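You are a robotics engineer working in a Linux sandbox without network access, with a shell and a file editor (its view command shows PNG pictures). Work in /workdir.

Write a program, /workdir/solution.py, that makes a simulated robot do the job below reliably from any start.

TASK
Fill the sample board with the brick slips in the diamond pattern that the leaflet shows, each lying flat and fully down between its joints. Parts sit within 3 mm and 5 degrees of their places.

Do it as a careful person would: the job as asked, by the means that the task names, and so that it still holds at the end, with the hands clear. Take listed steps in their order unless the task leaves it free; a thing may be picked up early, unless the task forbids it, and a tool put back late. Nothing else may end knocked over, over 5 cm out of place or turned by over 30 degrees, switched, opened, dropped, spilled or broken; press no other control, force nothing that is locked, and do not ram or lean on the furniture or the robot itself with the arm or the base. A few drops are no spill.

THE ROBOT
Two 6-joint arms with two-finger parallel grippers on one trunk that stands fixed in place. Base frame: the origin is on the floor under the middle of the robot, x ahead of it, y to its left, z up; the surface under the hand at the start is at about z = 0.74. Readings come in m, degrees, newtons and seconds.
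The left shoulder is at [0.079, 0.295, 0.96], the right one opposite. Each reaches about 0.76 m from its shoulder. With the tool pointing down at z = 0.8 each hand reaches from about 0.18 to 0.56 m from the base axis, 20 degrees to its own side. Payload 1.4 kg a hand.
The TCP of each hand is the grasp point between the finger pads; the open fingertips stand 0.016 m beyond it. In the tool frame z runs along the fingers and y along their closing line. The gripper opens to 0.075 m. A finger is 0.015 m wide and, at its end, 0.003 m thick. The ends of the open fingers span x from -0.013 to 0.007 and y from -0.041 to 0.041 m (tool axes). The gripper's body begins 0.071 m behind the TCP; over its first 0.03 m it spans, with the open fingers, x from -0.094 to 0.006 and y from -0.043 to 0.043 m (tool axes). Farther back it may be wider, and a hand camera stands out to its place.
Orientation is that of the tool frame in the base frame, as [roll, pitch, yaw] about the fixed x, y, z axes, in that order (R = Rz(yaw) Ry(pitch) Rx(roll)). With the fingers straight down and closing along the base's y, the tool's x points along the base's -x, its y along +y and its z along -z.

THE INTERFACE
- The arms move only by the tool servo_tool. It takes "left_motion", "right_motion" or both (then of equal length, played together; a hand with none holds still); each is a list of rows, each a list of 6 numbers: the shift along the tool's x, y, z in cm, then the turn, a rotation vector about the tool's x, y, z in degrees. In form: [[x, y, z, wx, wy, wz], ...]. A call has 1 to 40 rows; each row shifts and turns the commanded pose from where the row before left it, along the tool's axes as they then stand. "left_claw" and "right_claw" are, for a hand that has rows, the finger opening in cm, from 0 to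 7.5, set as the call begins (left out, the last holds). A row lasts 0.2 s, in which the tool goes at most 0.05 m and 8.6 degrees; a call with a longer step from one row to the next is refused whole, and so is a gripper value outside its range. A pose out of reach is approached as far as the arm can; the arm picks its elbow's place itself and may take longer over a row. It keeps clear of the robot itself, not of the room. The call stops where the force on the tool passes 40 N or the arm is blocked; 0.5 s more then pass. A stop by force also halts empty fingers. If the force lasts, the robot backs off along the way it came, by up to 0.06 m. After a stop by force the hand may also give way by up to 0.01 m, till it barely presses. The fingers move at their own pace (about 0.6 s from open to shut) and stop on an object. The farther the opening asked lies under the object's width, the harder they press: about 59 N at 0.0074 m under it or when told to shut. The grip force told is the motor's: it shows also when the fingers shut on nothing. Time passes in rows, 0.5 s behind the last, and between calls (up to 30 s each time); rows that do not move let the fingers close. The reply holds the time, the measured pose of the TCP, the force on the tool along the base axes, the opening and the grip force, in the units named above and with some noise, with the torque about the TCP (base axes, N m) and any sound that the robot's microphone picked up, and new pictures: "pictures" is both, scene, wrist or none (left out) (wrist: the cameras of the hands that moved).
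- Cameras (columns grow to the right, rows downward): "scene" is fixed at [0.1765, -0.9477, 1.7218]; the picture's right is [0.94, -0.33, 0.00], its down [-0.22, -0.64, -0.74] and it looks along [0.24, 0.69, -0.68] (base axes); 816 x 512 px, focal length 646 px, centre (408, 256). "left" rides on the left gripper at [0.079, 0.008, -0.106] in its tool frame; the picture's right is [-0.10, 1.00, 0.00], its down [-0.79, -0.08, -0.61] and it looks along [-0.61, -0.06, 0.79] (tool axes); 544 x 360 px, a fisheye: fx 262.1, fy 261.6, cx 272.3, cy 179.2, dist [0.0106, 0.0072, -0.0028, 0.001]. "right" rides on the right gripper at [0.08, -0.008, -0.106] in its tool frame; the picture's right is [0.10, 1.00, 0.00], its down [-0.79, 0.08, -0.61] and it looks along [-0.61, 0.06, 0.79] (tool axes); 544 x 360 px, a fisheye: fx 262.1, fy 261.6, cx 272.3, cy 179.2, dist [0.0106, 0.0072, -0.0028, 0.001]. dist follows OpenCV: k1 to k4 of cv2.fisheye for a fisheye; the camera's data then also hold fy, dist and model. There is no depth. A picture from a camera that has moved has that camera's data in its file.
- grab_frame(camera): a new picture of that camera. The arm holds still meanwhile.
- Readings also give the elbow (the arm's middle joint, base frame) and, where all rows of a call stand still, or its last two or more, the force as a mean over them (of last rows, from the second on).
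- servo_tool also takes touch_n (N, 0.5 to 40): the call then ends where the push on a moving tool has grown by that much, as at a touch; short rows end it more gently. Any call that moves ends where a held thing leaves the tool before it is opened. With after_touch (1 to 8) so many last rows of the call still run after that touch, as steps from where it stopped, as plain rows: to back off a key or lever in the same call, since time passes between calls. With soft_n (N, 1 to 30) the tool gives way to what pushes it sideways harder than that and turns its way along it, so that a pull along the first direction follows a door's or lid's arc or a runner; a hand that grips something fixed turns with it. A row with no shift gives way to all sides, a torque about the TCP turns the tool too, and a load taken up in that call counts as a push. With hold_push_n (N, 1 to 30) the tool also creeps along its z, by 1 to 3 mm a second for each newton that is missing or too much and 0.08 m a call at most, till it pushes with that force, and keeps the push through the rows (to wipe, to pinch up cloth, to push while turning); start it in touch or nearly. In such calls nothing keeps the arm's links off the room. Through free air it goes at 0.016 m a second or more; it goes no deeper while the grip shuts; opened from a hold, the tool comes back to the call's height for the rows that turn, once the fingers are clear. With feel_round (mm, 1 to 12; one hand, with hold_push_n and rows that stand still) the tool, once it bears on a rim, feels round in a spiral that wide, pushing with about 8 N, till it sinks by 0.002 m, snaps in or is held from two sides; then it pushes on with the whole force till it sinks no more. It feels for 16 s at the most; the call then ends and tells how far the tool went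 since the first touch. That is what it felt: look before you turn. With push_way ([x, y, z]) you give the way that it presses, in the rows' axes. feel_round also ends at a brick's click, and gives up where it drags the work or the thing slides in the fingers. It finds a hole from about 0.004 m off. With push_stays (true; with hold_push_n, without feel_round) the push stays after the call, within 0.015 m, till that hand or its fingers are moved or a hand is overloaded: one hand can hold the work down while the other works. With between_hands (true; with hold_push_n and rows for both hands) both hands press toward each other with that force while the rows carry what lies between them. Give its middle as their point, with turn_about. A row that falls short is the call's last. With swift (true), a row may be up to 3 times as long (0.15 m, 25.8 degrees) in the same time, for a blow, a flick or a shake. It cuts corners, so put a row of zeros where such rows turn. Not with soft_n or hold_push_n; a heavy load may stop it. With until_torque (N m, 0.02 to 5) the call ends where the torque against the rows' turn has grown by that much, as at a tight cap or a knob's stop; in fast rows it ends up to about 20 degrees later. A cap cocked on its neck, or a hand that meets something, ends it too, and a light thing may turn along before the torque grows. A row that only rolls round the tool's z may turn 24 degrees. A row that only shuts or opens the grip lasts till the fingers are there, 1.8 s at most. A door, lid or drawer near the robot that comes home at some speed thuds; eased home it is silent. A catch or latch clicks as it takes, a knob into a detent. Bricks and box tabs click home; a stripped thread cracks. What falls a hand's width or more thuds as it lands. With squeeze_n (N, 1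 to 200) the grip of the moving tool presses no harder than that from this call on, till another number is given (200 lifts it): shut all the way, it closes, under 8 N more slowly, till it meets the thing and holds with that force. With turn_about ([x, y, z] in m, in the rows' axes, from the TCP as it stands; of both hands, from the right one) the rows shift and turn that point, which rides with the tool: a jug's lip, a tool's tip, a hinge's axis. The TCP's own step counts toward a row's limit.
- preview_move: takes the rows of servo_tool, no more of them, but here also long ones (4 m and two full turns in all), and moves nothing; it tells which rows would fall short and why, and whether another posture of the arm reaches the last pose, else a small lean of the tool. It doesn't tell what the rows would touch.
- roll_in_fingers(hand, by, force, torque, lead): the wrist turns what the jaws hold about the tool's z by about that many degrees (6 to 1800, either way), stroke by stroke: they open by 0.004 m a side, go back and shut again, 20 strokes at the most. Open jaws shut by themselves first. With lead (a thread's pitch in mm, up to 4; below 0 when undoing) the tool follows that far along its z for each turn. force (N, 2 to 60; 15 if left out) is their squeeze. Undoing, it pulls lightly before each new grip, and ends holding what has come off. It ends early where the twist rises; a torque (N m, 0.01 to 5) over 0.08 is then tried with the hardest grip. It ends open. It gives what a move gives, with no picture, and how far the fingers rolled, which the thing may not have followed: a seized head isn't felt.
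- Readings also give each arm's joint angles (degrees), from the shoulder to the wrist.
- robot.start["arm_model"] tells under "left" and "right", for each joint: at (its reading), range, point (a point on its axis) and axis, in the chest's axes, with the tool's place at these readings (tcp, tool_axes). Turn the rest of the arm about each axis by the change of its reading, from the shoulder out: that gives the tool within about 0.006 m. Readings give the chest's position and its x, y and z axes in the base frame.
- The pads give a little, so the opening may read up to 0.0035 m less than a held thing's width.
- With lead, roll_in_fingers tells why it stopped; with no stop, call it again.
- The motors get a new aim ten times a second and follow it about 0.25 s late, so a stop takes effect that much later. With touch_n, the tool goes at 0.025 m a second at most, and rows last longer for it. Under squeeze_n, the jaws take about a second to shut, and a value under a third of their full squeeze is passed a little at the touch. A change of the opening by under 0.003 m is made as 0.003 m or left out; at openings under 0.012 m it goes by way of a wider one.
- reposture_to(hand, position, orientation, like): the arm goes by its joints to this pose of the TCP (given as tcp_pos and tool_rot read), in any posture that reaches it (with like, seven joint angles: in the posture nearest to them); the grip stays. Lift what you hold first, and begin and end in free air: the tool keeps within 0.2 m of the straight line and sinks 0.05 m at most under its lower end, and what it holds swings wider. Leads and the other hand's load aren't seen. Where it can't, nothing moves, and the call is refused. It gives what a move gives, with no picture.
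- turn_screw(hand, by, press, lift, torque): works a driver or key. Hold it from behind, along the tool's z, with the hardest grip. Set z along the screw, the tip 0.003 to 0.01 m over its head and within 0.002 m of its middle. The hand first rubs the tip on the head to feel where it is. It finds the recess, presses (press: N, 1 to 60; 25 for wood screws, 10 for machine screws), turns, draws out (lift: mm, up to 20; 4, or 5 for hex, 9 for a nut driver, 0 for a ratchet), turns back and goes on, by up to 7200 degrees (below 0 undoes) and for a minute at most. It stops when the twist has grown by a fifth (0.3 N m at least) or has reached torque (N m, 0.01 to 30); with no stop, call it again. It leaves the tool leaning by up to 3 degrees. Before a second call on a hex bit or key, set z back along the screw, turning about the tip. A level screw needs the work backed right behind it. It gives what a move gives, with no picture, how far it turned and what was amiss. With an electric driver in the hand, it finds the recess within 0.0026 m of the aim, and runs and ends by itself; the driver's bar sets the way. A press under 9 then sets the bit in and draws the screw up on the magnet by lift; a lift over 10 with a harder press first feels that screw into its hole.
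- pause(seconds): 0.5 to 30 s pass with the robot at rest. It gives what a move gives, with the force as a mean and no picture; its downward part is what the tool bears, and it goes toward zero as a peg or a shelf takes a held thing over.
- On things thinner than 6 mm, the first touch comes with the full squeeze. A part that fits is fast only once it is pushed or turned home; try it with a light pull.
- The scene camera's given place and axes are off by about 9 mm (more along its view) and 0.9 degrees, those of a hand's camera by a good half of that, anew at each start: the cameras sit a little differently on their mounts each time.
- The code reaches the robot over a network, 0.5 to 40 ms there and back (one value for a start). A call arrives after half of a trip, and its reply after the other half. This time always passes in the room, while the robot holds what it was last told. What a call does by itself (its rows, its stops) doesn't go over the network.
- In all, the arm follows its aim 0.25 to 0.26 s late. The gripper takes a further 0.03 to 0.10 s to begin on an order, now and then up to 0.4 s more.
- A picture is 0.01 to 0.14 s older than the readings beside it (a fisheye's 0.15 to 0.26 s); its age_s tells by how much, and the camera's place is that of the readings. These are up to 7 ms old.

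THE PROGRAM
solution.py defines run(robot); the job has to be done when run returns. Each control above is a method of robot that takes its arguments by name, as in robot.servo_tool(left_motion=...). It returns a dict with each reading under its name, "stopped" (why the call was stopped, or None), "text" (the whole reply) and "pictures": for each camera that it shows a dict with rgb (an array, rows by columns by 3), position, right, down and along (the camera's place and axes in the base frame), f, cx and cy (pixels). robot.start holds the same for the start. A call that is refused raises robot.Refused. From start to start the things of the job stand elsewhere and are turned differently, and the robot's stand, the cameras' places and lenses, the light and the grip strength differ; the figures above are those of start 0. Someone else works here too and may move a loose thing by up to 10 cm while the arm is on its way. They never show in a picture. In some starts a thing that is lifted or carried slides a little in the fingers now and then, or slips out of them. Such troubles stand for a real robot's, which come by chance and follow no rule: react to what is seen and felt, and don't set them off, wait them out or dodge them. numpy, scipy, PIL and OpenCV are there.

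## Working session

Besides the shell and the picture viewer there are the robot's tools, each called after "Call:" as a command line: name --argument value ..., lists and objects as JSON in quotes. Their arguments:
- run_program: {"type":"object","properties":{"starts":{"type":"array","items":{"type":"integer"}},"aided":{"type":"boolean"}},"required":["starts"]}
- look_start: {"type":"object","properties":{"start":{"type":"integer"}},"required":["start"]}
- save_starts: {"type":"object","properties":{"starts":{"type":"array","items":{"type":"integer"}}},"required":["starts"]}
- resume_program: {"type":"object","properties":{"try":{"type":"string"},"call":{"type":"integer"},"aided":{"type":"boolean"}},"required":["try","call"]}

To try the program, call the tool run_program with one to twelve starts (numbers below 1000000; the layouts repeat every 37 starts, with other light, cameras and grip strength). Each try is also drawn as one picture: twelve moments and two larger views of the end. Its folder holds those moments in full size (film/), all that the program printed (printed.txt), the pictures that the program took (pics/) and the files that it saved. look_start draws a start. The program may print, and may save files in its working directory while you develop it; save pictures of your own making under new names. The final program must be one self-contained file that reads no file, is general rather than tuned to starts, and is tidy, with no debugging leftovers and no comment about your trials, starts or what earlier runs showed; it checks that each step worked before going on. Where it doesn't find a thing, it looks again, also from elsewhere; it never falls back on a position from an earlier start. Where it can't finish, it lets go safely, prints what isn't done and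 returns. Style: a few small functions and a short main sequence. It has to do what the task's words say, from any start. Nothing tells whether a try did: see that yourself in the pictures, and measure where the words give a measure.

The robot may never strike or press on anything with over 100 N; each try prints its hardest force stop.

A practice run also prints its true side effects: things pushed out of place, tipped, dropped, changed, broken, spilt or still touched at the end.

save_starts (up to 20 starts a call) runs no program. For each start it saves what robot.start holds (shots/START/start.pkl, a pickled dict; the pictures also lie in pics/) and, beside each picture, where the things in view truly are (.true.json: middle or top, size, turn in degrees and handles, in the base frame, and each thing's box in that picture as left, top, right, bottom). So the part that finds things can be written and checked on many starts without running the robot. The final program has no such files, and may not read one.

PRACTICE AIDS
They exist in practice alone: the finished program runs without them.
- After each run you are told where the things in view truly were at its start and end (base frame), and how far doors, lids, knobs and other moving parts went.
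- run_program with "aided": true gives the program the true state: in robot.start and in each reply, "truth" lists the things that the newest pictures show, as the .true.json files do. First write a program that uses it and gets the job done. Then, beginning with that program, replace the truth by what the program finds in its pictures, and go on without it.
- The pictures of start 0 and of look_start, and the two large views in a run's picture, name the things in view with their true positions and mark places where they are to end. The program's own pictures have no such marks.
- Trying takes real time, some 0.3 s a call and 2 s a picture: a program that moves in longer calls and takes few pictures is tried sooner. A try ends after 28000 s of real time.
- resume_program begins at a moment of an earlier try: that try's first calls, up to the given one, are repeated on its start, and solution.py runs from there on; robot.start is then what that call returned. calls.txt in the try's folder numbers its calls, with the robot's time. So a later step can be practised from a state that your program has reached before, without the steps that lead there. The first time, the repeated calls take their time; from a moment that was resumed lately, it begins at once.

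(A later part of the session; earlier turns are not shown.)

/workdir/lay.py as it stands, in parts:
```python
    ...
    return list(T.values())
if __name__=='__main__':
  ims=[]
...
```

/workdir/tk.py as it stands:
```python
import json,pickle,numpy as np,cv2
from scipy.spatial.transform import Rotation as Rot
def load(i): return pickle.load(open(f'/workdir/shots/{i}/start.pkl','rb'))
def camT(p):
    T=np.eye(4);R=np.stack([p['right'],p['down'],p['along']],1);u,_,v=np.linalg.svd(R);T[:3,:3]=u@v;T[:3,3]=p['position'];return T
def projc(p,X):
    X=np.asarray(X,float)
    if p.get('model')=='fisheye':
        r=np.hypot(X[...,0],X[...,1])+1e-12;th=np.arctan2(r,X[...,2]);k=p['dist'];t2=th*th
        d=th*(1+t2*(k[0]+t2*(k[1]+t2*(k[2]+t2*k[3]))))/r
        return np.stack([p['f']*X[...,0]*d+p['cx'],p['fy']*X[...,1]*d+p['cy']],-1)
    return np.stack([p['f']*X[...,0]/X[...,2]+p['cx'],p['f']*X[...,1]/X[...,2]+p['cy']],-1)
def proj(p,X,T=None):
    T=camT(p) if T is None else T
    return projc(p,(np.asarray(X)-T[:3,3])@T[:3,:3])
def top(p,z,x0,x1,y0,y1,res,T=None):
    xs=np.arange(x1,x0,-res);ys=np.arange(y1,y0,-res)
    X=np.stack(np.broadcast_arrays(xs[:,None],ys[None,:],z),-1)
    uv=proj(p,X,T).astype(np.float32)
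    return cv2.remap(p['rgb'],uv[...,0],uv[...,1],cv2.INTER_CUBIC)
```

```bash
cd /workdir; ls runs/003_start0 runs/003_start0/pics | head -40; head -c 9000 runs/003_start0/printed.txt; head -5 runs/003_start0/calls.txt
```

```text
runs/003_start0:
calls.txt
film
film.png
log.pkl
pics
printed.txt
solution.py

runs/003_start0/pics:
000_left.json
000_left.png
000_right.json
000_right.png
000_scene.json
000_scene.png
002_left.json
002_left.png
003_left.json
003_left.png
004_left.json
004_left.png
005_left.json
005_left.png
007_left.json
007_left.png
008_left.json
008_left.png
009_left.json
009_left.png
010_left.json
010_left.png
011_left.json
011_left.png
012_left.json
012_left.png
014_left.json
014_left.png
015_left.json
015_left.png
{'stopped': None, 'text': 'left hand would fall short: row 1 (row 1: joint 4 at its end (1 is at the shoulder); short by 0.151 m and 35.0 degrees; no clear posture reaches the last pose from here; it does with the tool turned by [-21.0, -21.0, 0.0] degrees about the base axes)', 'left hand would fall short': 'row 1 (row 1: joint 4 at its end (1 is at the shoulder); short by 0.151 m and 35.0 degrees; no clear posture reaches the last pose from here; it does with the tool turned by [-21.0, -21.0, 0.0] degrees about the base axes)', 'truth': [{'name': 'red brick slip', 'centre': [0.615, -0.226, 0.75], 'size': [0.1, 0.05, 0.02], 'yaw': -92.0, 'tilt': 0, 'foot_top_z': [0.74, 0.76]}, {'name': 'yellow brick slip', 'centre': [0.446, 0.475, 0.75], 'size': [0.1, 0.05, 0.02], 'yaw': -101.0, 'tilt': 0, 'foot_top_z': [0.74, 0.76]}, {'name': 'red brick slip', 'centre': [0.332, -0.383, 0.75], 'size': [0.1, 0.05, 0.02], 'yaw': -109.0, 'tilt': 0, 'foot_top_z': [0.74, 0.76]}, {'name': 'red half slip', 'centre': [0.604, -0.349, 0.75], 'size': [0.045, 0.05, 0.02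], 'yaw': -94.0, 'tilt': 0, 'foot_top_z': [0.74, 0.76]}, {'name': 'grey brick slip', 'centre': [0.448, 0.336, 0.75], 'size': [0.1, 0.05, 0.02], 'yaw': -86.0, 'tilt': 0, 'foot_top_z': [0.74, 0.76]}, {'name': 'grey brick slip', 'centre': [0.431, -0.213, 0.75], 'size': [0.1, 0.05, 0.02], 'yaw': -82.0, 'tilt': 0, 'foot_top_z': [0.74, 0.76]}, {'name': 'red half slip', 'centre': [0.594, 0.446, 0.75], 'size': [0.045, 0.05, 0.02], 'yaw': -74.0, 'tilt': 0, 'foot_top_z': [0.74, 0.76]}, {'name': 'grey brick slip', 'centre': [0.446, -0.387, 0.75], 'size': [0.1, 0.05, 0.02], 'yaw': -97.0, 'tilt': 0, 'foot_top_z': [0.74, 0.76]}, {'name': 'grey brick slip', 'centre': [0.515, -0.234, 0.75], 'size': [0.1, 0.05, 0.02], 'yaw': 84.0, 'tilt': 0, 'foot_top_z': [0.74, 0.76]}, {'name': 'red half slip', 'centre': [0.532, -0.332, 0.75], 'size': [0.045, 0.05, 0.02], 'yaw': -95.0, 'tilt': 0, 'foot_top_z': [0.74, 0.76]}, {'name': 'grey brick slip', 'centre': [0.649, 0.323, 0.75], 'size': [0.1, 0.05, 0.02], 'yaw': -95.0, 'tilt': 0, 'foot_top_z': [0.74, 0.76]}, {'name': 'grey brick slip', 'centre': [0.316, -0.223, 0.75], 'size': [0.1, 0.05, 0.02], 'yaw': -92.0, 'tilt': 0, 'foot_top_z': [0.74, 0.76]}, {'name': 'red half slip', 'centre': [0.523, 0.452, 0.75], 'size': [0.045, 0.05, 0.02], 'yaw': -92.0, 'tilt': 0, 'foot_top_z': [0.74, 0.76]}, {'name': 'red brick slip', 'centre': [0.557, 0.312, 0.75], 'size': [0.1, 0.05, 0.02], 'yaw': -92.0, 'tilt': 0, 'foot_top_z': [0.74, 0.76]}, {'name': 'yellow brick slip', 'centre': [0.32, 0.299, 0.75], 'size': [0.1, 0.05, 0.02], 'yaw': -94.0, 'tilt': 0, 'foot_top_z': [0.74, 0.76]}, {'name': 'red brick slip', 'centre': [0.326, 0.438, 0.75], 'size': [0.1, 0.05, 0.02], 'yaw': -82.0, 'tilt': 0, 'foot_top_z': [0.74, 0.76]}], 'pictures': {}}
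left [0.4  0.25 0.92] err mm [ 0.1 -1.9  4.9] deg [-0.2 -0.6  0.2] [15.7, 18.2, 0.0, 95.9, 65.2, 90.0, -74.1] [-0.3, -0.5, 0.5] None 3.2
t: 3.2
left_tcp_pos: [0.4001, 0.2481, 0.9249]
left_tool_rot: [179.4, 0.2, 90.2]
left_ft_force: [-0.3, -0.5, 0.5]
left_ft_torque: [-0.02, 0.0, -0.01]
left_grip_width: 0.0749
left_grip_force: 0.1
left_joint angles: [15.7, 18.2, 0.0, 95.9, 65.2, 90.0, -74.1]
left_elbow: [0.159, 0.2722, 1.211]
right_tcp_pos: [0.2823, -0.4364, 0.9578]
right_tool_rot: [-179.6, -0.3, 179.9]
right_ft_force: [-0.5, -0.1, 0.6]
right_ft_torque: [0.03, -0.01, 0.0]
right_grip_width: 0.0749
right_grip_force: 0.0
right_joint angles: [-26.9, 6.2, 0.0, 103.1, 70.7, 90.5, -26.8]
right_elbow: [0.103, -0.3221, 1.2219]
left joints allow a turn about the tool's z of: [40.0, -200.0]
chest position: [-0.0001, 0.0001, 0.9601]
chest axes: [[1.0, 0.0, 0.0], [0.0, 1.0, 0.0], [0.0, 0.0, 1.0]]
{'stopped': None, 't': 3.2, 'left_tcp_pos': [0.4001, 0.2481, 0.9249], 'left_tool_rot': [179.4, 0.2, 90.2], 'left_ft_force': [-0.3, -0.5, 0.5], 'left_ft_torque': [-0.02, 0.0, -0.01], 'left_grip_width': 0.0749, 'left_grip_force': 0.1, 'left_joint angles': [15.7, 18.2, 0.0, 95.9, 65.2, 90.0, -74.1], 'left_elbow': [0.159, 0.2722, 1.211], 'right_tcp_pos': [0.2823, -0.4364, 0.9578], 'right_tool_rot': [-179.6, -0.3, 179.9], 'right_ft_force': [-0.5, -0.1, 0.6], 'right_ft_torque': [0.03, -0.01, 0.0], 'right_grip_width': 0.0749, 'right_grip_force': 0.0, 'right_joint angles': [-26.9, 6.2, 0.0, 103.1, 70.7, 90.5, -26.8], 'right_elbow': [0.103, -0.3221, 1.2219], "left joints allow a turn about the tool's z of": [40.0, -200.0], 'chest position': [-0.0001, 0.0001, 0.9601], 'chest axes': [[1.0, 0.0, 0.0], [0.0, 1.0, 0.0], [0.0, 0.0, 1.0]], 'truth': [{'name': 'red brick slip', 'centre': [0.615, -0.226, 0.75],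 'size': [0.1, 0.05, 0.02], 'yaw': -92.0, 'tilt': 0, 'foot_top_z': [0.74, 0.76]}, {'name': 'yellow brick slip', 'centre': [0.446, 0.475, 0.75], 'size': [0.1, 0.05, 0.02], 'yaw': -101.0, 'tilt': 0, 'foot_top_z': [0.74, 0.76]}, {'name': 'red brick slip', 'centre': [0.332, -0.383, 0.75], 'size': [0.1, 0.05, 0.02], 'yaw': -109.0, 'tilt': 0, 'foot_top_z': [0.74, 0.76]}, {'name': 'red half slip', 'centre': [0.604, -0.349, 0.75], 'size': [0.045, 0.05, 0.02], 'yaw': -94.0, 'tilt': 0, 'foot_top_z': [0.74, 0.76]}, {'name': 'grey brick slip', 'centre': [0.448, 0.336, 0.75], 'size': [0.1, 0.05, 0.02], 'yaw': -86.0, 'tilt': 0, 'foot_top_z': [0.74, 0.76]}, {'name': 'grey brick slip', 'centre': [0.431, -0.213, 0.75], 'size': [0.1, 0.05, 0.02], 'yaw': -82.0, 'tilt': 0, 'foot_top_z': [0.74, 0.76]}, {'name': 'red half slip', 'centre': [0.594, 0.446, 0.75], 'size': [0.045, 0.05, 0.02], 'yaw': -74.0, 'tilt': 0, 'foot_top_z': [0.74, 0.76]}, {'name': 'grey brick slip', 'centre': [0.446, -0.387, 0.75], 'size': [0.1, 0.05, 0.02], 'yaw': -97.0, 'tilt': 0, 'foot_top_z': [0.74, 0.76]}, {'name': 'grey brick slip', 'centre': [0.515, -0.234, 0.75], 'size': [0.1, 0.05, 0.02], 'yaw': 84.0, 'tilt': 0, 'foot_top_z': [0.74, 0.76]}, {'name': 'red half slip', 'centre': [0.532, -0.332, 0.75], 'size': [0.045, 0.05, 0.02], 'yaw': -95.0, 'tilt': 0, 'foot_top_z': [0.74, 0.76]}, {'name': 'grey brick slip', 'centre': [0.649, 0.323, 0.75], 'size': [0.1, 0.05, 0.02], 'yaw': -95.0, 'tilt': 0, 'foot_top_z': [0.74, 0.76]}, {'name': 'grey brick slip', 'centre': [0.316, -0.223, 0.75], 'size': [0.1, 0.05, 0.02], 'yaw': -92.0, 'tilt': 0, 'foot_top_z': [0.74, 0.76]}, {'name': 'red half slip', 'centre': [0.523, 0.452, 0.75], 'size': [0.045, 0.05, 0.02], 'yaw': -92.0, 'tilt': 0, 'foot_top_z': [0.74, 0.76]}, {'name': 'red brick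 slip', 'centre': [0.557, 0.312, 0.75], 'size': [0.1, 0.05, 0.02], 'yaw': -92.0, 'tilt': 0, 'foot_top_z': [0.74, 0.76]}, {'name': 'yellow brick slip', 'centre': [0.32, 0.299, 0.75], 'size': [0.1, 0.05, 0.02], 'yaw': -94.0, 'tilt': 0, 'foot_top_z': [0.74, 0.76]}, {'name': 'red brick slip', 'centre': [0.326, 0.438, 0.75], 'size': [0.1, 0.05, 0.02], 'yaw': -82.0, 'tilt': 0, 'foot_top_z': [0.74, 0.76]}]}
dict_keys(['stopped', 'text', 'taken', 'truth', 'pictures']) taken
left [0.45 0.1  0.92] err mm [-1.5  1.1  2.1] deg [-0.5  0.   0. ] [31.9, 44.5, 0.0, 55.9, 79.2, 89.6, -58.1] [-4.5, 4.1, -1.7] None 5.0
left [0.45 0.05 0.86] err mm [-2.3  1.8  3.5] deg [-0.4  0.3 -0. ] [36.8, 54.0, 0.0, 52.3, 73.8, 89.5, -53.1] [-3.2, 3.1, -0.1] None 6.2
left [0.45 0.05 0.82] err mm [ 1.1 -1.6  6.7] deg [-0.9 -0.4  0. ] [36.9, 55.6, 0.0, 57.7, 65.9, 89.5, -53.1] [-0.7, -0.5, 0.3] None 7.1
left [0.45 0.05 0.8 ] err mm [ 0.7 -1.7  5.8] deg [-0.8 -0.2  0. ] [36.9, 57.0, 0.0, 59.8, 62.5, 89.5, -53.0] [-1.9, 1.8, 1.1] None 7.8
left [0.4  0.05 0.8 ] err mm [ 0.3 -1.3 -3.5] deg [-0.3  0.5 -0.1] [40.7, 48.8, 0.0, 77.6, 53.8, 89.5, -49.3] [2.6, -2.4, -0.5] None 8.8
left [0.35 0.05 0.8 ] err mm [-0.8 -0.2 -3.9] deg [-0.1  0.7 -0. ] [45.3, 41.1, 0.0, 91.6, 47.7, 89.4, -44.8] [3.1, -1.8, -0.8] None 9.7
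left [0.35 0.1  0.8 ] err mm [-2.5 -1.7 -2.8] deg [-0.   0.6  0.3] [40.3, 34.7, 0.0, 102.7, 43.0, 89.6, -49.4] [1.9, -1.2, -0.8] None 10.7
left [0.35 0.15 0.8 ] err mm [-2.1 -1.9 -2.7] deg [-0.   0.5  0.2] [34.1, 29.3, 0.0, 111.6, 39.5, 89.7, -55.7] [2.2, -2.3, -0.6] None 11.6
left [0.45 0.15 0.8 ] err mm [-2.7 -2.2  2.8] deg [-0.3 -0.3  0.2] [26.8, 44.1, 0.0, 84.6, 50.8, 89.9, -63.0] [-3.6, 0.5, 0.4] None 13.0
left [0.5  0.15 0.8 ] err mm [-2.4 -2.3  2.8] deg [-0.2 -0.3  0.3] [24.1, 54.8, 0.0, 64.9, 60.0, 89.9, -65.6] [-5.2, 1.7, -0.2] None 13.9
left [0.5  0.15 0.83] err mm [ -6.8   0.3 -11.9] deg [0.6  1.4  0.31] [24.0, 54.6, 0.0, 61.8, 65.1, 89.9, -65.7] [1.9, -1.1, -0.5] None 14.7
left [0.4  0.3  0.83] err mm [-0.5 -0.7 -2.9] deg [0.3 0.3 0.3] [7.6, 24.6, 0.0, 111.0, 44.8, 90.3, -82.1] [2.2, -0.3, -0.5] None 16.6
left [0.35 0.3  0.8 ] err mm [ 0.5  1.9 -0.5] deg [0.3 0.2 0.1] [8.4, 19.4, 0.0, 126.6, 34.3, 90.3, -81.5] [2.5, 0.2, -2.1] None 17.6
left [0.3 0.3 0.8] err mm [ 0.7  2.1 -0.4] deg [0.3 0.2 0. ] [10.0, 10.6, 0.0, 138.7, 31.0, 90.2, -79.9] [1.7, 0.7, -0.5] None 18.5
left [0.3 0.4 0.8] err mm [-3.1  0.   1.1] deg [0.4 0.  0.3] [-13.0, 9.9, 0.0, 139.1, 30.9, 90.4, -102.8] [-1.7, -0.2, 0.5] None 19.9
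left [0.3 0.4 0.9] err mm [-2.8  0.4 -3. ] deg [0.1 0.1 s preview_move
2 3.2 s servo_tool
3 3.2 s grab_frame
4 5.0 s servo_tool
5 6.2 s servo_tool
```

View /workdir/runs/003_start0/film.png

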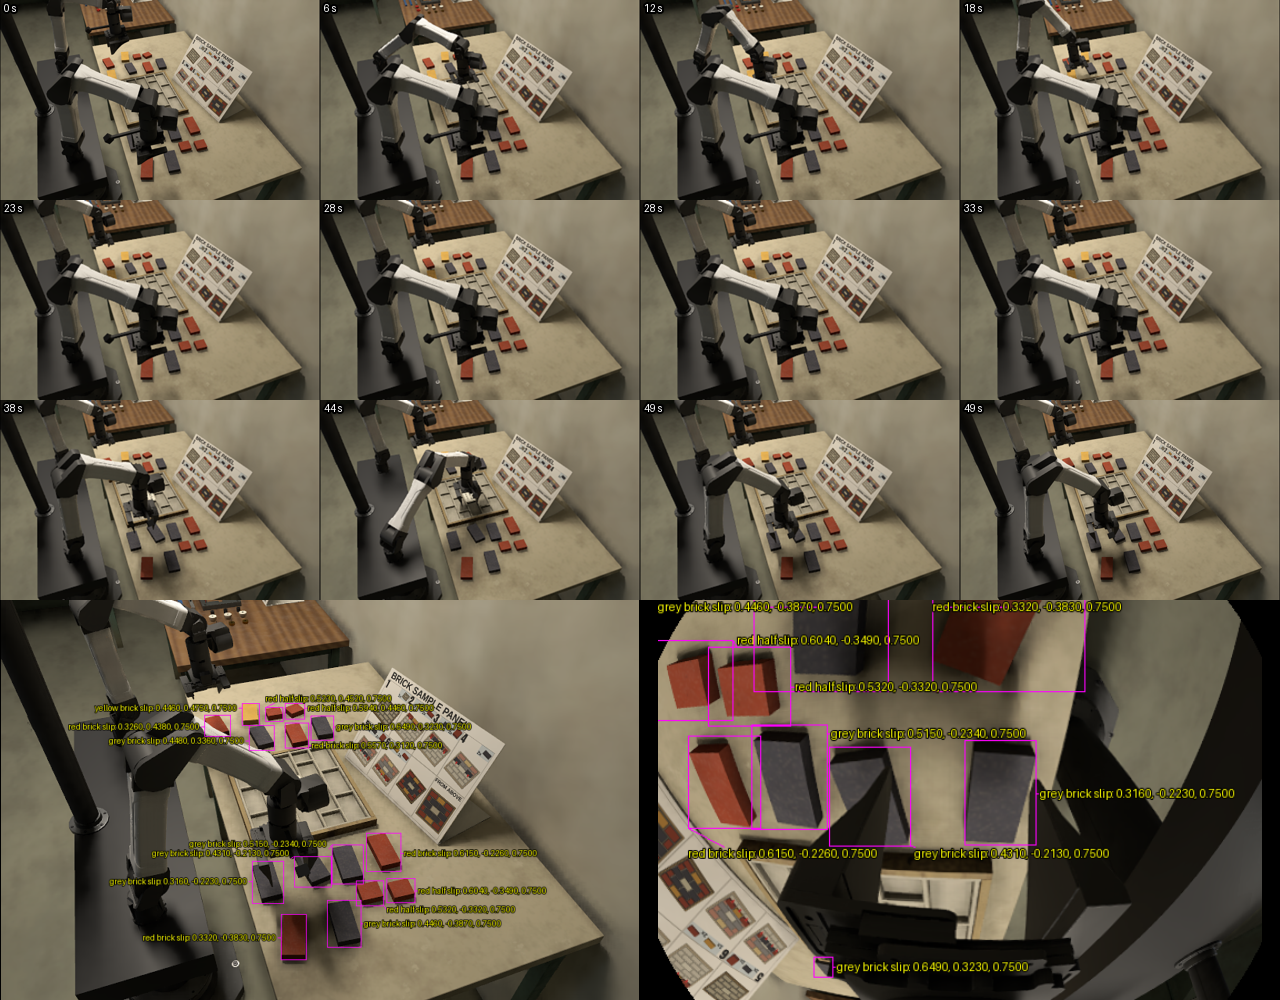

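```bash
cd /workdir; python3 -c "
from tk import *
L=pickle.load(open('runs/003_start0/log.pkl','rb'))
ims=[(i,c,p) for i,(n,k,r) in enumerate(L) for c,p in r['pictures'].items() if i>0]
print([(i,c) for i,c,p in ims])
S=[4,6,7,9,12,16]
o=[cv2.resize(p['rgb'][...,::-1],None,fx=1.5,fy=1.5,interpolation=cv2.INTER_CUBIC) for i,c,p in ims if i in S]
cv2.imwrite('v/a.png',np.vstack([np.hstack(o[r*2:r*2+2]) for r in range(3)]))
"; grep -E "^left \[0.30" runs/003_start0/printed.txt | cut -c1-150
```

```text
[(2, 'left'), (3, 'left'), (4, 'left'), (5, 'left'), (6, 'left'), (7, 'left'), (8, 'left'), (9, 'left'), (10, 'left'), (11, 'left'), (12, 'left'), (13, 'left'), (14, 'left'), (15, 'left'), (16, 'left'), (17, 'left'), (18, 'left'), (19, 'left'), (39, 'right'), (40, 'right'), (41, 'right'), (42, 'right'), (43, 'right'), (44, 'right'), (45, 'right'), (46, 'right'), (47, 'right')]
left [0.302 0.4   0.9  ] err mm [-2.7  0.6 -1.8] deg [0.3 0.3 0.1] [-13.0, -2.3, 0.0, 125.8, 56.6, 90.4, -102.9] [0.1, -0.4, -0.8] None 22.0
left [0.304 0.4   0.9  ] err mm [-2.1  0.9  0. ] deg [0.4 0.  0.1] [-13.0, -2.2, 0.0, 125.3, 56.7, 90.4, -102.9] [-2.3, -0.8, 0.5] None 22.7
left [0.306 0.4   0.9  ] err mm [-2.4  0.4 -0.1] deg [ 0.4  0.1 -0.1] [-12.8, -1.8, 0.0, 125.0, 56.8, 90.4, -102.9] [-2.7, 0.7, -1.1] None 23.4
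left [0.308 0.4   0.9  ] err mm [-2.6  1.   0.6] deg [ 0.4 -0.   0. ] [-12.9, -1.3, 0.0, 124.4, 56.9, 90.4, -102.9] [-2.1, -1.0, -0.3] None 24.2
left [0.308 0.402 0.9  ] err mm [-2.5  0.1  0. ] deg [0.4 0.1 0.1] [-13.0, -1.2, 0.0, 124.4, 56.8, 90.4, -102.9] [-1.7, -0.7, -1.0] None 24.9
left [0.308 0.404 0.9  ] err mm [-2.4 -0.9 -0.3] deg [0.3 0.2 0.1] [-13.2, -1.0, 0.0, 124.3, 56.9, 90.4, -103.1] [-0.7, -0.8, -0.8] None 25.7
left [0.308 0.406 0.9  ] err mm [-3.2 -1.2 -0.3] deg [0.3 0.2 0.2] [-13.7, -1.0, 0.0, 124.3, 56.9, 90.4, -103.5] [-1.6, -1.4, -0.4] None 26.4
left [0.308 0.404 0.9  ] err mm [-2.7  0.3 -0.2] deg [0.3 0.2 0.1] [-13.6, -0.9, 0.0, 124.2, 56.9, 90.4, -103.5] [-0.7, -0.9, 0.5] None 27.1
left [0.308 0.402 0.9  ] err mm [-2.3  1.4 -0.3] deg [0.3 0.2 0.1] [-13.3, -0.9, 0.0, 124.2, 56.9, 90.4, -103.3] [-1.0, 0.7, -0.1] None 27.9
left [0.308 0.4   0.9  ] err mm [-1.5  1.5 -0.4] deg [0.3 0.2 0. ] [-12.9, -0.9, 0.0, 124.2, 56.9, 90.4, -103.0] [0.4, -0.2, -0.2] None 28.6
left [0.308 0.4   0.902] err mm [-2.6  1.3 -2.3] deg [0.3 0.4 0. ] [-12.9, -0.9, 0.0, 124.2, 57.1, 90.4, -102.9] [-2.0, 0.1, -0.8] None 29.4
left [0.308 0.4   0.904] err mm [-3.4  1.  -3. ] deg [0.2 0.7 0. ] [-12.9, -1.0, 0.0, 123.9, 57.7, 90.4, -102.9] [-1.3, -0.4, -0.5] None 30.1
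left [0.308 0.4   0.906] err mm [-3.3  0.4 -3.3] deg [0.2 0.8 0. ] [-12.8, -1.0, 0.0, 123.6, 58.2, 90.3, -102.8] [-1.2, 0.6, -1.4] None 30.8
left [0.308 0.4   0.904] err mm [-3.2  0.7 -1.3] deg [0.2 0.7 0. ] [-12.9, -1.0, 0.0, 123.6, 58.1, 90.4, -102.8] [0.3, -0.1, -0.9] None 31.6
left [0.308 0.4   0.902] err mm [-1.4  1.2  0.3] deg [0.3 0.4 0. ] [-12.8, -1.0, 0.0, 123.6, 57.7, 90.3, -102.8] [0.6, 0.6, -0.2] None 32.3
left [0.308 0.4   0.9  ] err mm [0.1 1.6 2.7] deg [ 0.4 -0.   0. ] [-12.8, -1.0, 0.0, 123.6, 57.3, 90.3, -102.8] [-0.1, 0.6, -0.4] None 33.0
left [0.308 0.4   0.9  ] err mm [0.1 1.5 2.7] deg [ 0.4 -0.   0. ] [-12.8, -1.0, 0.0, 123.6, 57.3, 90.3, -102.8] [0.7, 0.6, 0.1] None 33.8
left [0.308 0.4   0.9  ] err mm [0.1 1.5 2.7] deg [ 0.4 -0.   0. ] [-12.8, -1.0, 0.0, 123.6, 57.3, 90.3, -102.8] [-0.2, 0.8, 0.1] None 34.5
left [0.308 0.4   0.9  ] err mm [0.1 1.5 2.7] deg [ 0.4 -0.   0. ] [-12.8, -1.0, 0.0, 123.6, 57.3, 90.3, -102.8] [0.2, 0.1, 0.9] None 35.3
```

View /workdir/v/a.png

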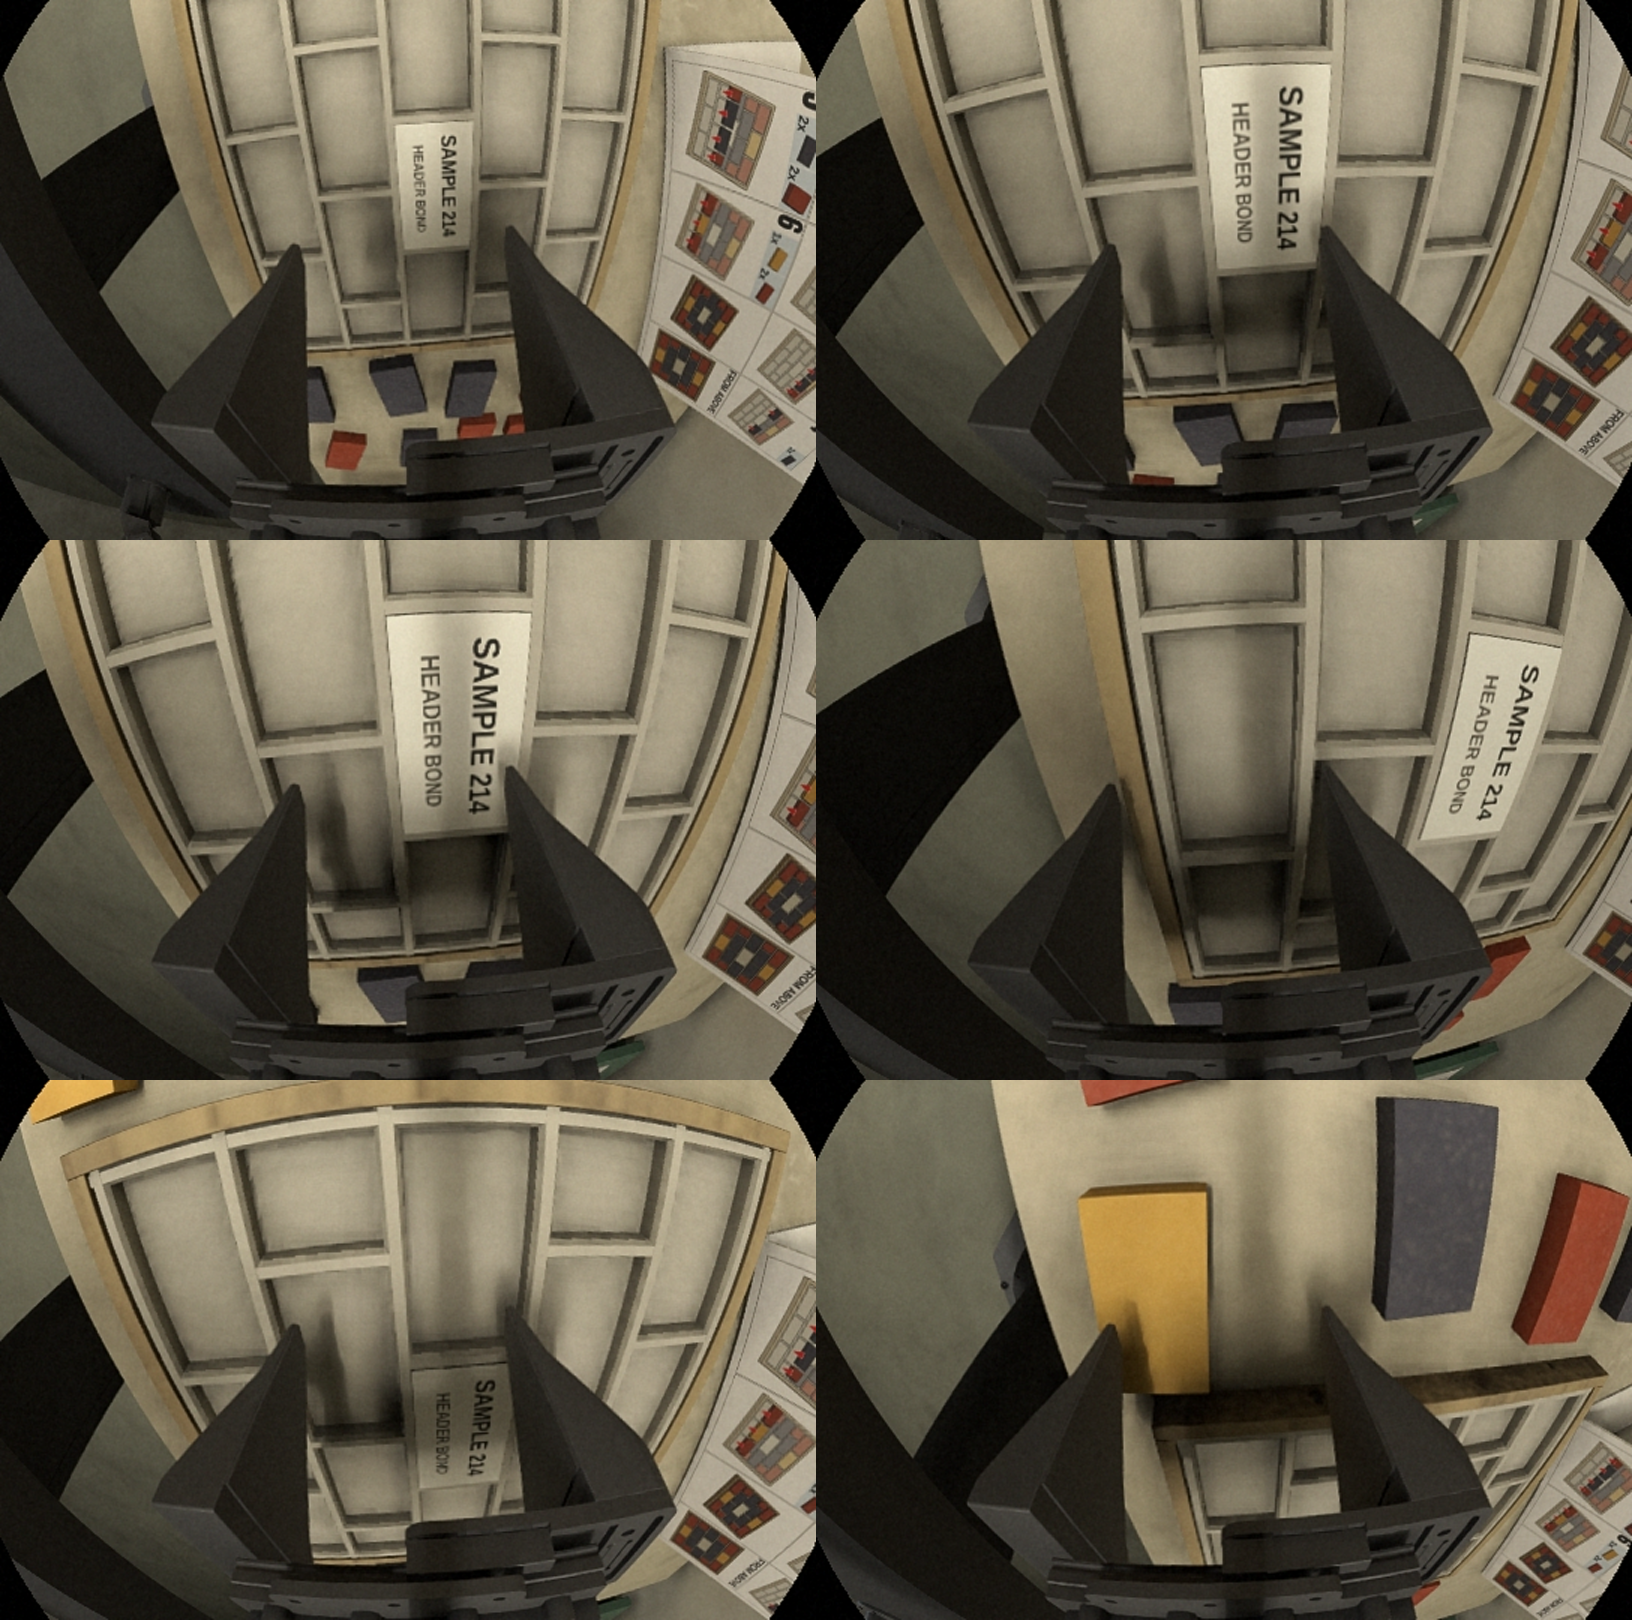

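```bash
cd /workdir; cat > kin.py <<'E'
import numpy as np
from scipy.spatial.transform import Rotation as Rot
J=[0,1,3,4,5,6]
def rot(v): return Rot.from_rotvec(v).as_matrix()
def pose(r,h):
    T=np.eye(4);T[:3,:3]=Rot.from_euler('xyz',r[h+'_tool_rot'],degrees=True).as_matrix();T[:3,3]=r[h+'_tcp_pos'];return T
class Kin:
    def __init__(s,start,h):
        m=start['arm_model'][h];c=np.array(start['chest position'])
        s.q0=np.radians(np.array(m['at'])[J]);s.lim=np.radians(np.array(m['range'])[J])
        s.p=np.array(m['point'])[J]+c;a=np.array(m['axis'])[J];s.a=a/np.linalg.norm(a,axis=1)[:,None]
        s.T0=np.eye(4);u,_,v=np.linalg.svd(np.array(m['tool_axes']).T);s.T0[:3,:3]=u@v;s.T0[:3,3]=np.array(m['tcp'])+c
    def fk(s,q,jac=False):
        T=np.eye(4);A=[];P=[]
        for i in range(6):
            A.append(T[:3,:3]@s.a[i]);P.append(T[:3,:3]@s.p[i]+T[:3,3])
            M=np.eye(4);M[:3,:3]=rot(s.a[i]*(q[i]-s.q0[i]));M[:3,3]=s.p[i]-M[:3,:3]@s.p[i];T=T@M
        T=T@s.T0
        if not jac: return T
        A=np.array(A);P=np.array(P)
        return T,np.vstack([np.cross(A,T[:3,3]-P).T,A.T]),A,P
    def ik(s,T,q):
        q=q.copy()
        for _ in range(50):
            F,Jm,_,_=s.fk(q,True);e=np.r_[T[:3,3]-F[:3,3],Rot.from_matrix(T[:3,:3]@F[:3,:3].T).as_rotvec()]
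            d=np.linalg.solve(Jm.T@Jm+1e-6*np.eye(6),Jm.T@e);q+=d*min(1,.3/max(np.abs(d).max(),1e-9))
            if np.abs(e).max()<1e-6:break
        return q
E
cat > an1.py <<'E'
from tk import *;from kin import *
np.set_printoptions(precision=2,suppress=True,linewidth=170)
L=pickle.load(open('runs/003_start0/log.pkl','rb'))
s=L[0][2];K={h:Kin(s,h) for h in('left','right')};cmd={h:pose(s,h) for h in K};qp={h:K[h].q0 for h in K}
for i,(n,k,r) in enumerate(L):
    if n!='servo_tool':continue
    h='left' if 'left_motion' in k else 'right'
    for row in k[h+'_motion']:
        M=np.eye(4);M[:3,3]=np.array(row[:3])/100;M[:3,:3]=rot(np.radians(row[3:]));cmd[h]=cmd[h]@M
    q=np.radians(np.array(r[h+'_joint angles'])[J]);F=K[h].fk(q);P=pose(r,h)
    qm=K[h].ik(P,q);qc=K[h].ik(cmd[h],q)
    print(i,h[0],'fkerr',(F[:3,3]-P[:3,3])*1e3,'lag',np.degrees(qc-qm),'moved',np.degrees(qm-qp[h]));qp[h]=qm
E
python3 an1.py
```

```text
2 l fkerr [0.05 0.46 0.31] lag [-0.27  0.62  0.34 -0.32  0.03 -0.47] moved [  1.81   7.99   5.49 -14.26   0.29 -87.94]
4 l fkerr [ 0.1  -0.17  0.42] lag [ 0.17  0.92 -1.04  0.38  0.42  0.17] moved [ 16.12  26.33 -40.05  14.09  -0.4   15.92]
5 l fkerr [-0.23  0.64  0.09] lag [ 0.18  1.09 -1.16  0.07  0.5   0.18] moved [ 4.97  9.41 -3.54 -5.61 -0.08  4.97]
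6 l fkerr [-0.23  0.48 -0.16] lag [ 0.09  0.94 -0.08 -0.    0.48  0.08] moved [ 0.09  1.63  5.29 -7.78  0.02  0.09]
7 l fkerr [0.21 0.49 0.3 ] lag [ 0.07  0.77  0.02 -0.15  0.52  0.06] moved [ 0.02  1.46  2.11 -3.34 -0.04  0.02]
8 l fkerr [ 0.32  0.56 -0.06] lag [ 0.1  -0.7   0.49  0.03  0.55  0.2 ] moved [ 3.81 -8.33 17.94 -8.79 -0.03  3.7 ]
9 l fkerr [-0.17 -0.12  0.5 ] lag [ 0.13 -0.67  0.2   0.05  0.57  0.13] moved [ 4.51 -7.6  13.98 -6.14 -0.01  4.61]
10 l fkerr [ 0.24  0.13 -0.11] lag [-0.25 -0.57  0.2  -0.09  0.39 -0.54] moved [-4.94 -6.48 11.08 -4.57  0.18 -4.63]
11 l fkerr [ 0.09 -0.06  0.42] lag [-0.3  -0.56  0.15 -0.    0.28 -0.5 ] moved [-6.23 -5.37  8.99 -3.67  0.11 -6.33]
12 l fkerr [0.23 0.23 0.01] lag [-0.36  0.92 -0.9   0.39  0.13 -0.56] moved [ -7.28  14.82 -27.16  11.52   0.15  -7.28]
13 l fkerr [-0.28  0.45 -0.22] lag [-0.34  0.91 -1.03  0.48  0.06 -0.64] moved [ -2.68  10.67 -19.71   9.08   0.07  -2.58]
14 l fkerr [ 0.36  0.44 -0.04] lag [-0.28 -0.81 -1.37  0.66  0.03 -0.58] moved [-0.06 -0.25 -2.95  5.08  0.03 -0.05]
15 l fkerr [-0.16  0.5  -0.05] lag [-0.25 -0.59  0.05  0.2  -0.26 -0.55] moved [-16.43 -30.    49.17 -20.35   0.29 -16.44]
16 l fkerr [-0.45  0.37 -0.  ] lag [ 0.23 -0.34  0.28 -0.18 -0.27  0.13] moved [  0.78  -5.14  15.53 -10.48   0.01   0.58]
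17 l fkerr [-0.43  0.34 -0.16] lag [ 0.34 -0.37  0.27 -0.14 -0.26  0.34] moved [ 1.67 -8.83 12.11 -3.28 -0.01  1.57]
18 l fkerr [-0.18  0.15 -0.04] lag [-0.11  0.74 -0.68  0.03 -0.39 -0.41] moved [-23.06  -0.67   0.39  -0.06   0.13 -22.76]
19 l fkerr [-0.3   0.23 -0.04] lag [-0.06 -0.19 -0.6   0.27 -0.43 -0.26] moved [ -0.06 -12.27 -12.81  25.68   0.04  -0.15]
20 l fkerr [0.4  0.22 0.49] lag [ 0.03  0.17 -0.65  0.26 -0.36 -0.07] moved [ 0.02  0.08 -0.37 -0.   -0.07 -0.09]
21 l fkerr [0.05 0.44 0.42] lag [ 0.05  0.45 -0.51  0.15 -0.39 -0.05] moved [ 0.09  0.15 -0.56  0.1   0.03  0.09]
22 l fkerr [-0.46  0.28  0.14] lag [-0.06  0.47 -0.56  0.08 -0.41  0.04] moved [ 0.21  0.4  -0.36  0.06  0.02  0.01]
23 l fkerr [-0.05  0.66 -0.08] lag [ 0.09  0.61 -0.53  0.01 -0.39  0.09] moved [-0.05  0.29 -0.45  0.06 -0.02  0.05]
24 l fkerr [-0.02  0.05  0.11] lag [-0.12  0.48 -0.55  0.06 -0.41 -0.22] moved [-0.22  0.23 -0.08 -0.05  0.02 -0.12]
25 l fkerr [-0.39 -0.1  -0.02] lag [-0.3   0.38 -0.51 -0.   -0.34 -0.4 ] moved [-0.26  0.2  -0.14  0.06 -0.07 -0.26]
26 l fkerr [-0.19  0.34 -0.02] lag [-0.32  0.55 -0.67 -0.   -0.34 -0.52] moved [-0.41 -0.07  0.07 -0.    0.   -0.31]
27 l fkerr [-0.06  0.52 -0.12] lag [-0.02  0.39 -0.49 -0.03 -0.34 -0.12] moved [ 0.13  0.06 -0.08  0.02 -0.    0.03]
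28 l fkerr [-0.07  0.13 -0.01] lag [ 0.2   0.25 -0.37 -0.   -0.34  0.1 ] moved [ 0.22  0.05 -0.02 -0.02 -0.    0.22]
29 l fkerr [-0.38  0.31  0.09] lag [ 0.18  0.08 -0.23  0.02 -0.34  0.18] moved [ 0.46  0.07 -0.04 -0.02 -0.    0.36]
30 l fkerr [-0.17  0.33 -0.04] lag [ 0.17  0.   -0.61  0.29 -0.38  0.16] moved [ 0.02 -0.07  0.05  0.22  0.04  0.02]
31 l fkerr [-0.07  0.47  0.28] lag [ 0.16 -0.14 -0.62  0.13 -0.35  0.16] moved [ 0.01 -0.   -0.33  0.64 -0.03  0.01]
32 l fkerr [-0.41  0.27 -0.27] lag [ 0.01 -0.24 -0.59  0.1  -0.37  0.  ] moved [ 0.15 -0.05 -0.36  0.51  0.02  0.15]
33 l fkerr [-0.34  0.77 -0.18] lag [ 0.08 -0.05 -0.31 -0.28 -0.35  0.08] moved [-0.08 -0.05  0.05 -0.1  -0.02 -0.08]
34 l fkerr [-0.26 -0.07  0.2 ] lag [ 0.08 -0.05  0.07 -0.34 -0.38  0.08] moved [ 0.    0.15 -0.04 -0.43  0.03 -0.  ]
35 l fkerr [-0.13 -0.1  -0.14] lag [ 0.09  0.16  0.41 -0.49 -0.39  0.09] moved [-0.01 -0.06 -0.02 -0.33  0.01 -0.01]
36 l fkerr [-0.13  0.   -0.14] lag [ 0.07  0.17  0.41 -0.49 -0.39  0.07] moved [ 0.02 -0.    0.    0.    0.    0.02]
37 l fkerr [-0.13  0.   -0.14] lag [ 0.07  0.17  0.41 -0.49 -0.39  0.07] moved [0. 0. 0. 0. 0. 0.]
38 l fkerr [-0.13  0.   -0.14] lag [ 0.07  0.17  0.41 -0.49 -0.39  0.07] moved [0. 0. 0. 0. 0. 0.]
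39 r fkerr [ 0.14 -0.03 -0.2 ] lag [ 0.35  0.17  0.43 -0.47  0.18 -0.15] moved [ 35.15  -0.08   8.22  -8.32  -0.64 -54.46]
40 r fkerr [-0.15  0.48  0.26] lag [ 0.07  0.86 -0.68  0.17  0.37 -0.03] moved [ 23.68  38.5  -55.78  17.06  -0.19  23.29]
41 r fkerr [ 0.08 -0.24  0.07] lag [ 0.19  0.84 -0.48 -0.15  0.46  0.09] moved [ 4.86  9.58 -3.82 -5.63 -0.09  4.86]
42 r fkerr [-0.08  0.28  0.13] lag [ 0.13  0.96  0.01 -0.17  0.4   0.03] moved [ 0.06  1.38  5.86 -7.82  0.06  0.07]
43 r fkerr [ 0.24 -0.14  0.23] lag [ 0.09  0.81  0.26 -0.21  0.48 -0.02] moved [ 0.04  1.44  1.95 -3.45 -0.08  0.04]
44 r fkerr [-0.12 -0.33 -0.06] lag [ 0.16 -0.91  0.46 -0.18  0.5   0.06] moved [  8.31 -15.62  31.86 -14.75  -0.02   8.3 ]
45 r fkerr [-0.1  -0.13  0.12] lag [ 0.13  0.82 -0.71  0.22  0.54  0.03] moved [  4.5    5.92 -12.69   5.8   -0.04   4.51]
46 r fkerr [ 0.    0.05 -0.12] lag [-0.15 -0.69  0.55 -0.39  0.45 -0.45] moved [ -9.51 -12.51  23.67 -10.3    0.09  -9.31]
47 r fkerr [-0.28  0.02  0.28] lag [-0.28 -0.54  0.5   0.16  0.08 -0.58] moved [-31.32 -22.03  19.12   2.27   0.37 -31.31]
```

```bash
cd /workdir; cat > bf.py <<'E'
from tk import *;from kin import *
from scipy.ndimage import map_coordinates, gaussian_filter
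np.set_printoptions(precision=2,suppress=True,linewidth=170)
def pockets(w=.006):
    out=[]
    for r in range(5):
        x=.12-.06*r;cuts=[-.165,-.055,.055,.165] if r%2==0 else [-.165,-.11,0,.11,.165]
        for a,b in zip(cuts,cuts[1:]):
            if r==2 and a==-.055: continue
            out.append((x,(a+b)/2,.03-w/2,(b-a)/2-w/2))
    return out
def edges(w=.006,z=0,step=.005):
    P=[];N=[]
    for x,y,hx,hy in pockets(w):
        for s in(-1,1):
            for t in np.arange(-hy+.005,hy-.004,step): P.append([x+s*hx,y+t,z]);N.append([s,0,0])
            for t in np.arange(-hx+.005,hx-.004,step): P.append([x+t,y+s*hy,z]);N.append([0,s,0])
    return np.array(P),np.array(N,float)
def inv(T):
    o=np.eye(4);o[:3,:3]=T[:3,:3].T;o[:3,3]=-T[:3,:3].T@T[:3,3];return o
def ap(T,P): return P@T[:3,:3].T+T[:3,3]
def delta(v):
    T=np.eye(4);T[:3,:3]=rot(v[3:]);T[:3,3]=v[:3];return T
def handmask(p):
    g=cv2.GaussianBlur(p['rgb'].max(2),(0,0),1);return cv2.dilate((g<70).astype(np.uint8),np.ones((3,3)))>0
def measure(p,T,P,N,w):
    g=gaussian_filter(p['rgb'].astype(float).mean(2),.7)
    D=np.cross(N,[0,0,1]);uv=projc(p,ap(T,P));t=projc(p,ap(T,P+D*1e-4))-uv;t/=np.linalg.norm(t,axis=1)[:,None]
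    n=np.stack([-t[:,1],t[:,0]],1);sc=((projc(p,ap(T,P+N*1e-4))-uv)*n).sum(1)/1e-4;n*=np.sign(sc)[:,None]
    s=np.arange(-w-1,w+1.01,.5);pr=0
    for a in(-1.5,0,1.5):
        q=uv[:,None]+n[:,None]*s[None,:,None]+t[:,None]*a;pr=pr+map_coordinates(g,[q[...,1],q[...,0]],order=1)/3
    d=(pr[:,2:]-pr[:,:-2]);k=np.argmax(d[:,1:-1],1)+1;i=np.arange(len(k));a,b,c=d[i,k-1],d[i,k],d[i,k+1]
    off=s[k+1]+.5*np.clip(.5*(a-c)/np.minimum(a-2*b+c,-1e-6),-1,1)
    H,W=g.shape;ok=(uv[:,0]>8)&(uv[:,0]<W-8)&(uv[:,1]>8)&(uv[:,1]<H-8)&(b>3)&(b>=a)&(b>=c)
    ui=np.clip(uv.round().astype(int),0,[W-1,H-1]);ok&=~p['mask'][ui[:,1],ui[:,0]]
    return uv,n,off,ok,np.abs(sc),b
def fit(p,T,P,N,ws=(8,8,5,5,3,3,2,2),sel=None):
    for w in ws:
        uv,n,off,ok,sc,b=measure(p,T,P,N,w)
        if sel is not None: ok&=sel(T)
        Jm=np.stack([((projc(p,ap(T@delta(e*1e-5),P))-uv)*n).sum(1)/1e-5 for e in np.eye(6)],1)[ok];r=off[ok];x=np.zeros(6)
        for _ in range(8):
            wt=1/(1+((r-Jm@x)/(w/5))**2);x=np.linalg.solve(Jm.T@(Jm*wt[:,None]),Jm.T@(r*wt))
        T=T@delta(x)
    return T,measure(p,T,P,N,2)
def draw(p,T,P,s=2,ok=None):
    im=cv2.resize(p['rgb'][...,::-1],None,fx=s,fy=s,interpolation=cv2.INTER_CUBIC)
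    for j,u in enumerate((projc(p,ap(T,P))+.5)*s-.5):
        if abs(u).max()<5000: cv2.circle(im,(int(round(u[0])),int(round(u[1]))),1,(0,255,0) if ok is None or ok[j] else(0,0,255),-1)
    return im
def template(res=.002,w=.006):
    xs=np.arange(.17,-.1701,-res);ys=np.arange(.19,-.1901,-res);X,Y=np.meshgrid(xs,ys,indexing='ij')
    t=((abs(X)<.153)&(abs(Y)<.168)).astype(np.float32)
    for x,y,hx,hy in pockets(w):
        m=(abs(X-x)<hx)&(abs(Y-y)<hy);t[m]=0
    return t
def coarse(p,T,z=.762):
    res=.002;im=top(p,z,.1,.8,-.45,.45,res,T).astype(np.float32).mean(2)
    l=np.log(im+10);f=np.clip(cv2.GaussianBlur(l,(0,0),.8)-cv2.GaussianBlur(l,(0,0),3),-.12,.12)*(cv2.erode(im,np.ones((5,5)))>45)
    t0=template();t0=cv2.GaussianBlur(t0,(0,0),1.2)-cv2.GaussianBlur(t0,(0,0),3.5);t0=np.pad(t0,15);best=(-1e9,)
    for sc in(.92,.96,1,1.04,1.08):
      for a in range(-15,16,1):
        c=(np.array(t0.shape[::-1])-1)/2;t=cv2.warpAffine(t0,cv2.getRotationMatrix2D(tuple(c),a,sc),t0.shape[::-1])
        r=cv2.matchTemplate(f.astype(np.float32),t,cv2.TM_CCORR);_,m,_,loc=cv2.minMaxLoc(r)
        if m>best[0]:best=(m,a,sc,.8-(loc[1]+c[1])*res,.45-(loc[0]+c[0])*res)
    m,a,sc,x,y=best;B=delta(np.array([x,y,z,0,0,np.radians(a)]));B[:3,3]=T[:3,3]+(B[:3,3]-T[:3,3])/sc
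    return B,m
if __name__=='__main__':
    L=pickle.load(open('runs/003_start0/log.pkl','rb'));P,N=edges();o=[];R={}
    for i,(n,k,r) in enumerate(L):
      for c,p in r['pictures'].items():
        if c=='scene' or i in(3,15,16,17,18,19,39,47):continue
        p['mask']=handmask(p);C=camT(p);B,m=coarse(p,C)
        T,(uv,nn,off,ok,sc,b)=fit(p,inv(C)@B,P,N);B2=C@T
        cam=inv(T)[:3,3];facing=((P-cam)*N).sum(1)>0;g=ok&(abs(off)<1.5)
        print(i,c,round(m),B2[:3,3]*1e3,Rot.from_matrix(B2[:3,:3]).as_rotvec(degrees=True),ok.sum(),g.sum(),'rms %.2f'%off[g].std(),'facing mm %.2f'%np.median((off/sc)[g&facing]*1e3),'away %.2f'%np.median((off/sc)[g&~facing]*1e3),np.median(b[g&facing]).round(),np.median(b[g&~facing]).round())
        R[i,c]=T
        if i in(5,12,42,9):o.append(draw(p,T,P,2,g))
    pickle.dump(R,open('fit0.pkl','wb'))
    cv2.imwrite('v/a.png',np.vstack([np.hstack(o[:2]),np.hstack(o[2:])]))
E
time python3 bf.py
```

```text
0 right 119 [454.14  62.82 751.47] [-0.52  0.43  2.96] 478 464 rms 0.47 facing mm -0.37 away -1.26 20.0 11.0
0 left 97 [456.79  41.16 762.53] [-0.46  3.04 -2.33] 612 593 rms 0.45 facing mm -0.23 away -0.07 23.0 13.0
2 left 74 [457.13  47.13 763.57] [-0.29  3.06 -2.75] 568 549 rms 0.47 facing mm 0.20 away 0.28 21.0 13.0
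4 left 84 [463.72  49.26 764.74] [-0.15  3.43 -2.37] 582 544 rms 0.51 facing mm 0.23 away 0.31 21.0 15.0
5 left 67 [470.54  50.21 764.61] [-0.38  3.95 -2.49] 444 396 rms 0.69 facing mm -0.03 away 0.09 22.0 16.0
6 left 46 [477.7  48.4 754.2] [-3.87  2.06 -2.18] 213 172 rms 0.64 facing mm 0.06 away 0.27 19.0 23.0
7 left 49 [478.56  47.65 753.25] [-3.34  2.86 -2.31] 208 187 rms 0.57 facing mm 0.04 away 0.32 18.0 25.0
8 left 51 [479.52  42.53 750.29] [ 0.84 -6.87 -0.61] 222 192 rms 0.68 facing mm 0.10 away 0.04 20.0 17.0
9 left 45 [480.49  40.   750.1 ] [-1.77  1.64 -3.62] 218 192 rms 0.56 facing mm 0.06 away 0.37 17.0 17.0
10 left 58 [477.44  35.6  750.5 ] [-0.35 -3.22 -2.41] 265 221 rms 0.47 facing mm 0.11 away 0.32 20.0 16.0
11 left 61 [468.83  49.19 758.  ] [-0.26  2.62 -2.23] 331 285 rms 0.48 facing mm 0.00 away -0.02 19.0 25.0
12 left 57 [469.84  51.84 764.13] [-0.22  4.21 -2.3 ] 449 385 rms 0.65 facing mm 0.06 away 0.04 19.0 19.0
13 left 64 [470.13  53.84 765.65] [-0.24  4.14 -2.24] 412 361 rms 0.64 facing mm 0.29 away 0.05 19.0 20.0
14 left 68 [467.74  53.3  769.06] [-0.47  4.05 -2.19] 441 391 rms 0.63 facing mm 0.22 away 0.05 20.0 20.0
40 right 92 [468.    66.21 758.15] [-0.16  0.2   3.27] 613 600 rms 0.47 facing mm 0.10 away 0.18 25.0 9.0
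41 right 74 [471.77  67.95 755.31] [0.47 0.45 3.2 ] 464 448 rms 0.58 facing mm 0.04 away 0.16 21.0 9.0
42 right 57 [471.51  62.13 759.57] [-0.35  0.86  3.5 ] 373 337 rms 0.58 facing mm 0.04 away 0.08 20.0 9.0
43 right 60 [470.58  62.59 756.29] [-0.23  0.53  3.47] 340 321 rms 0.58 facing mm 0.09 away 0.14 20.0 10.0
44 right 73 [463.3   71.15 758.67] [0.5  0.44 3.09] 294 279 rms 0.51 facing mm 0.00 away -0.16 19.0 11.0
45 right 79 [468.7   72.61 756.39] [0.11 0.86 3.04] 343 311 rms 0.56 facing mm 0.00 away -0.15 19.0 13.0
46 right 72 [468.33  64.75 758.66] [0.6  0.31 2.98] 307 277 rms 0.51 facing mm 0.00 away -0.35 21.0 11.0
real	0m18.777s
user	0m18.645s
sys	0m0.320s
```

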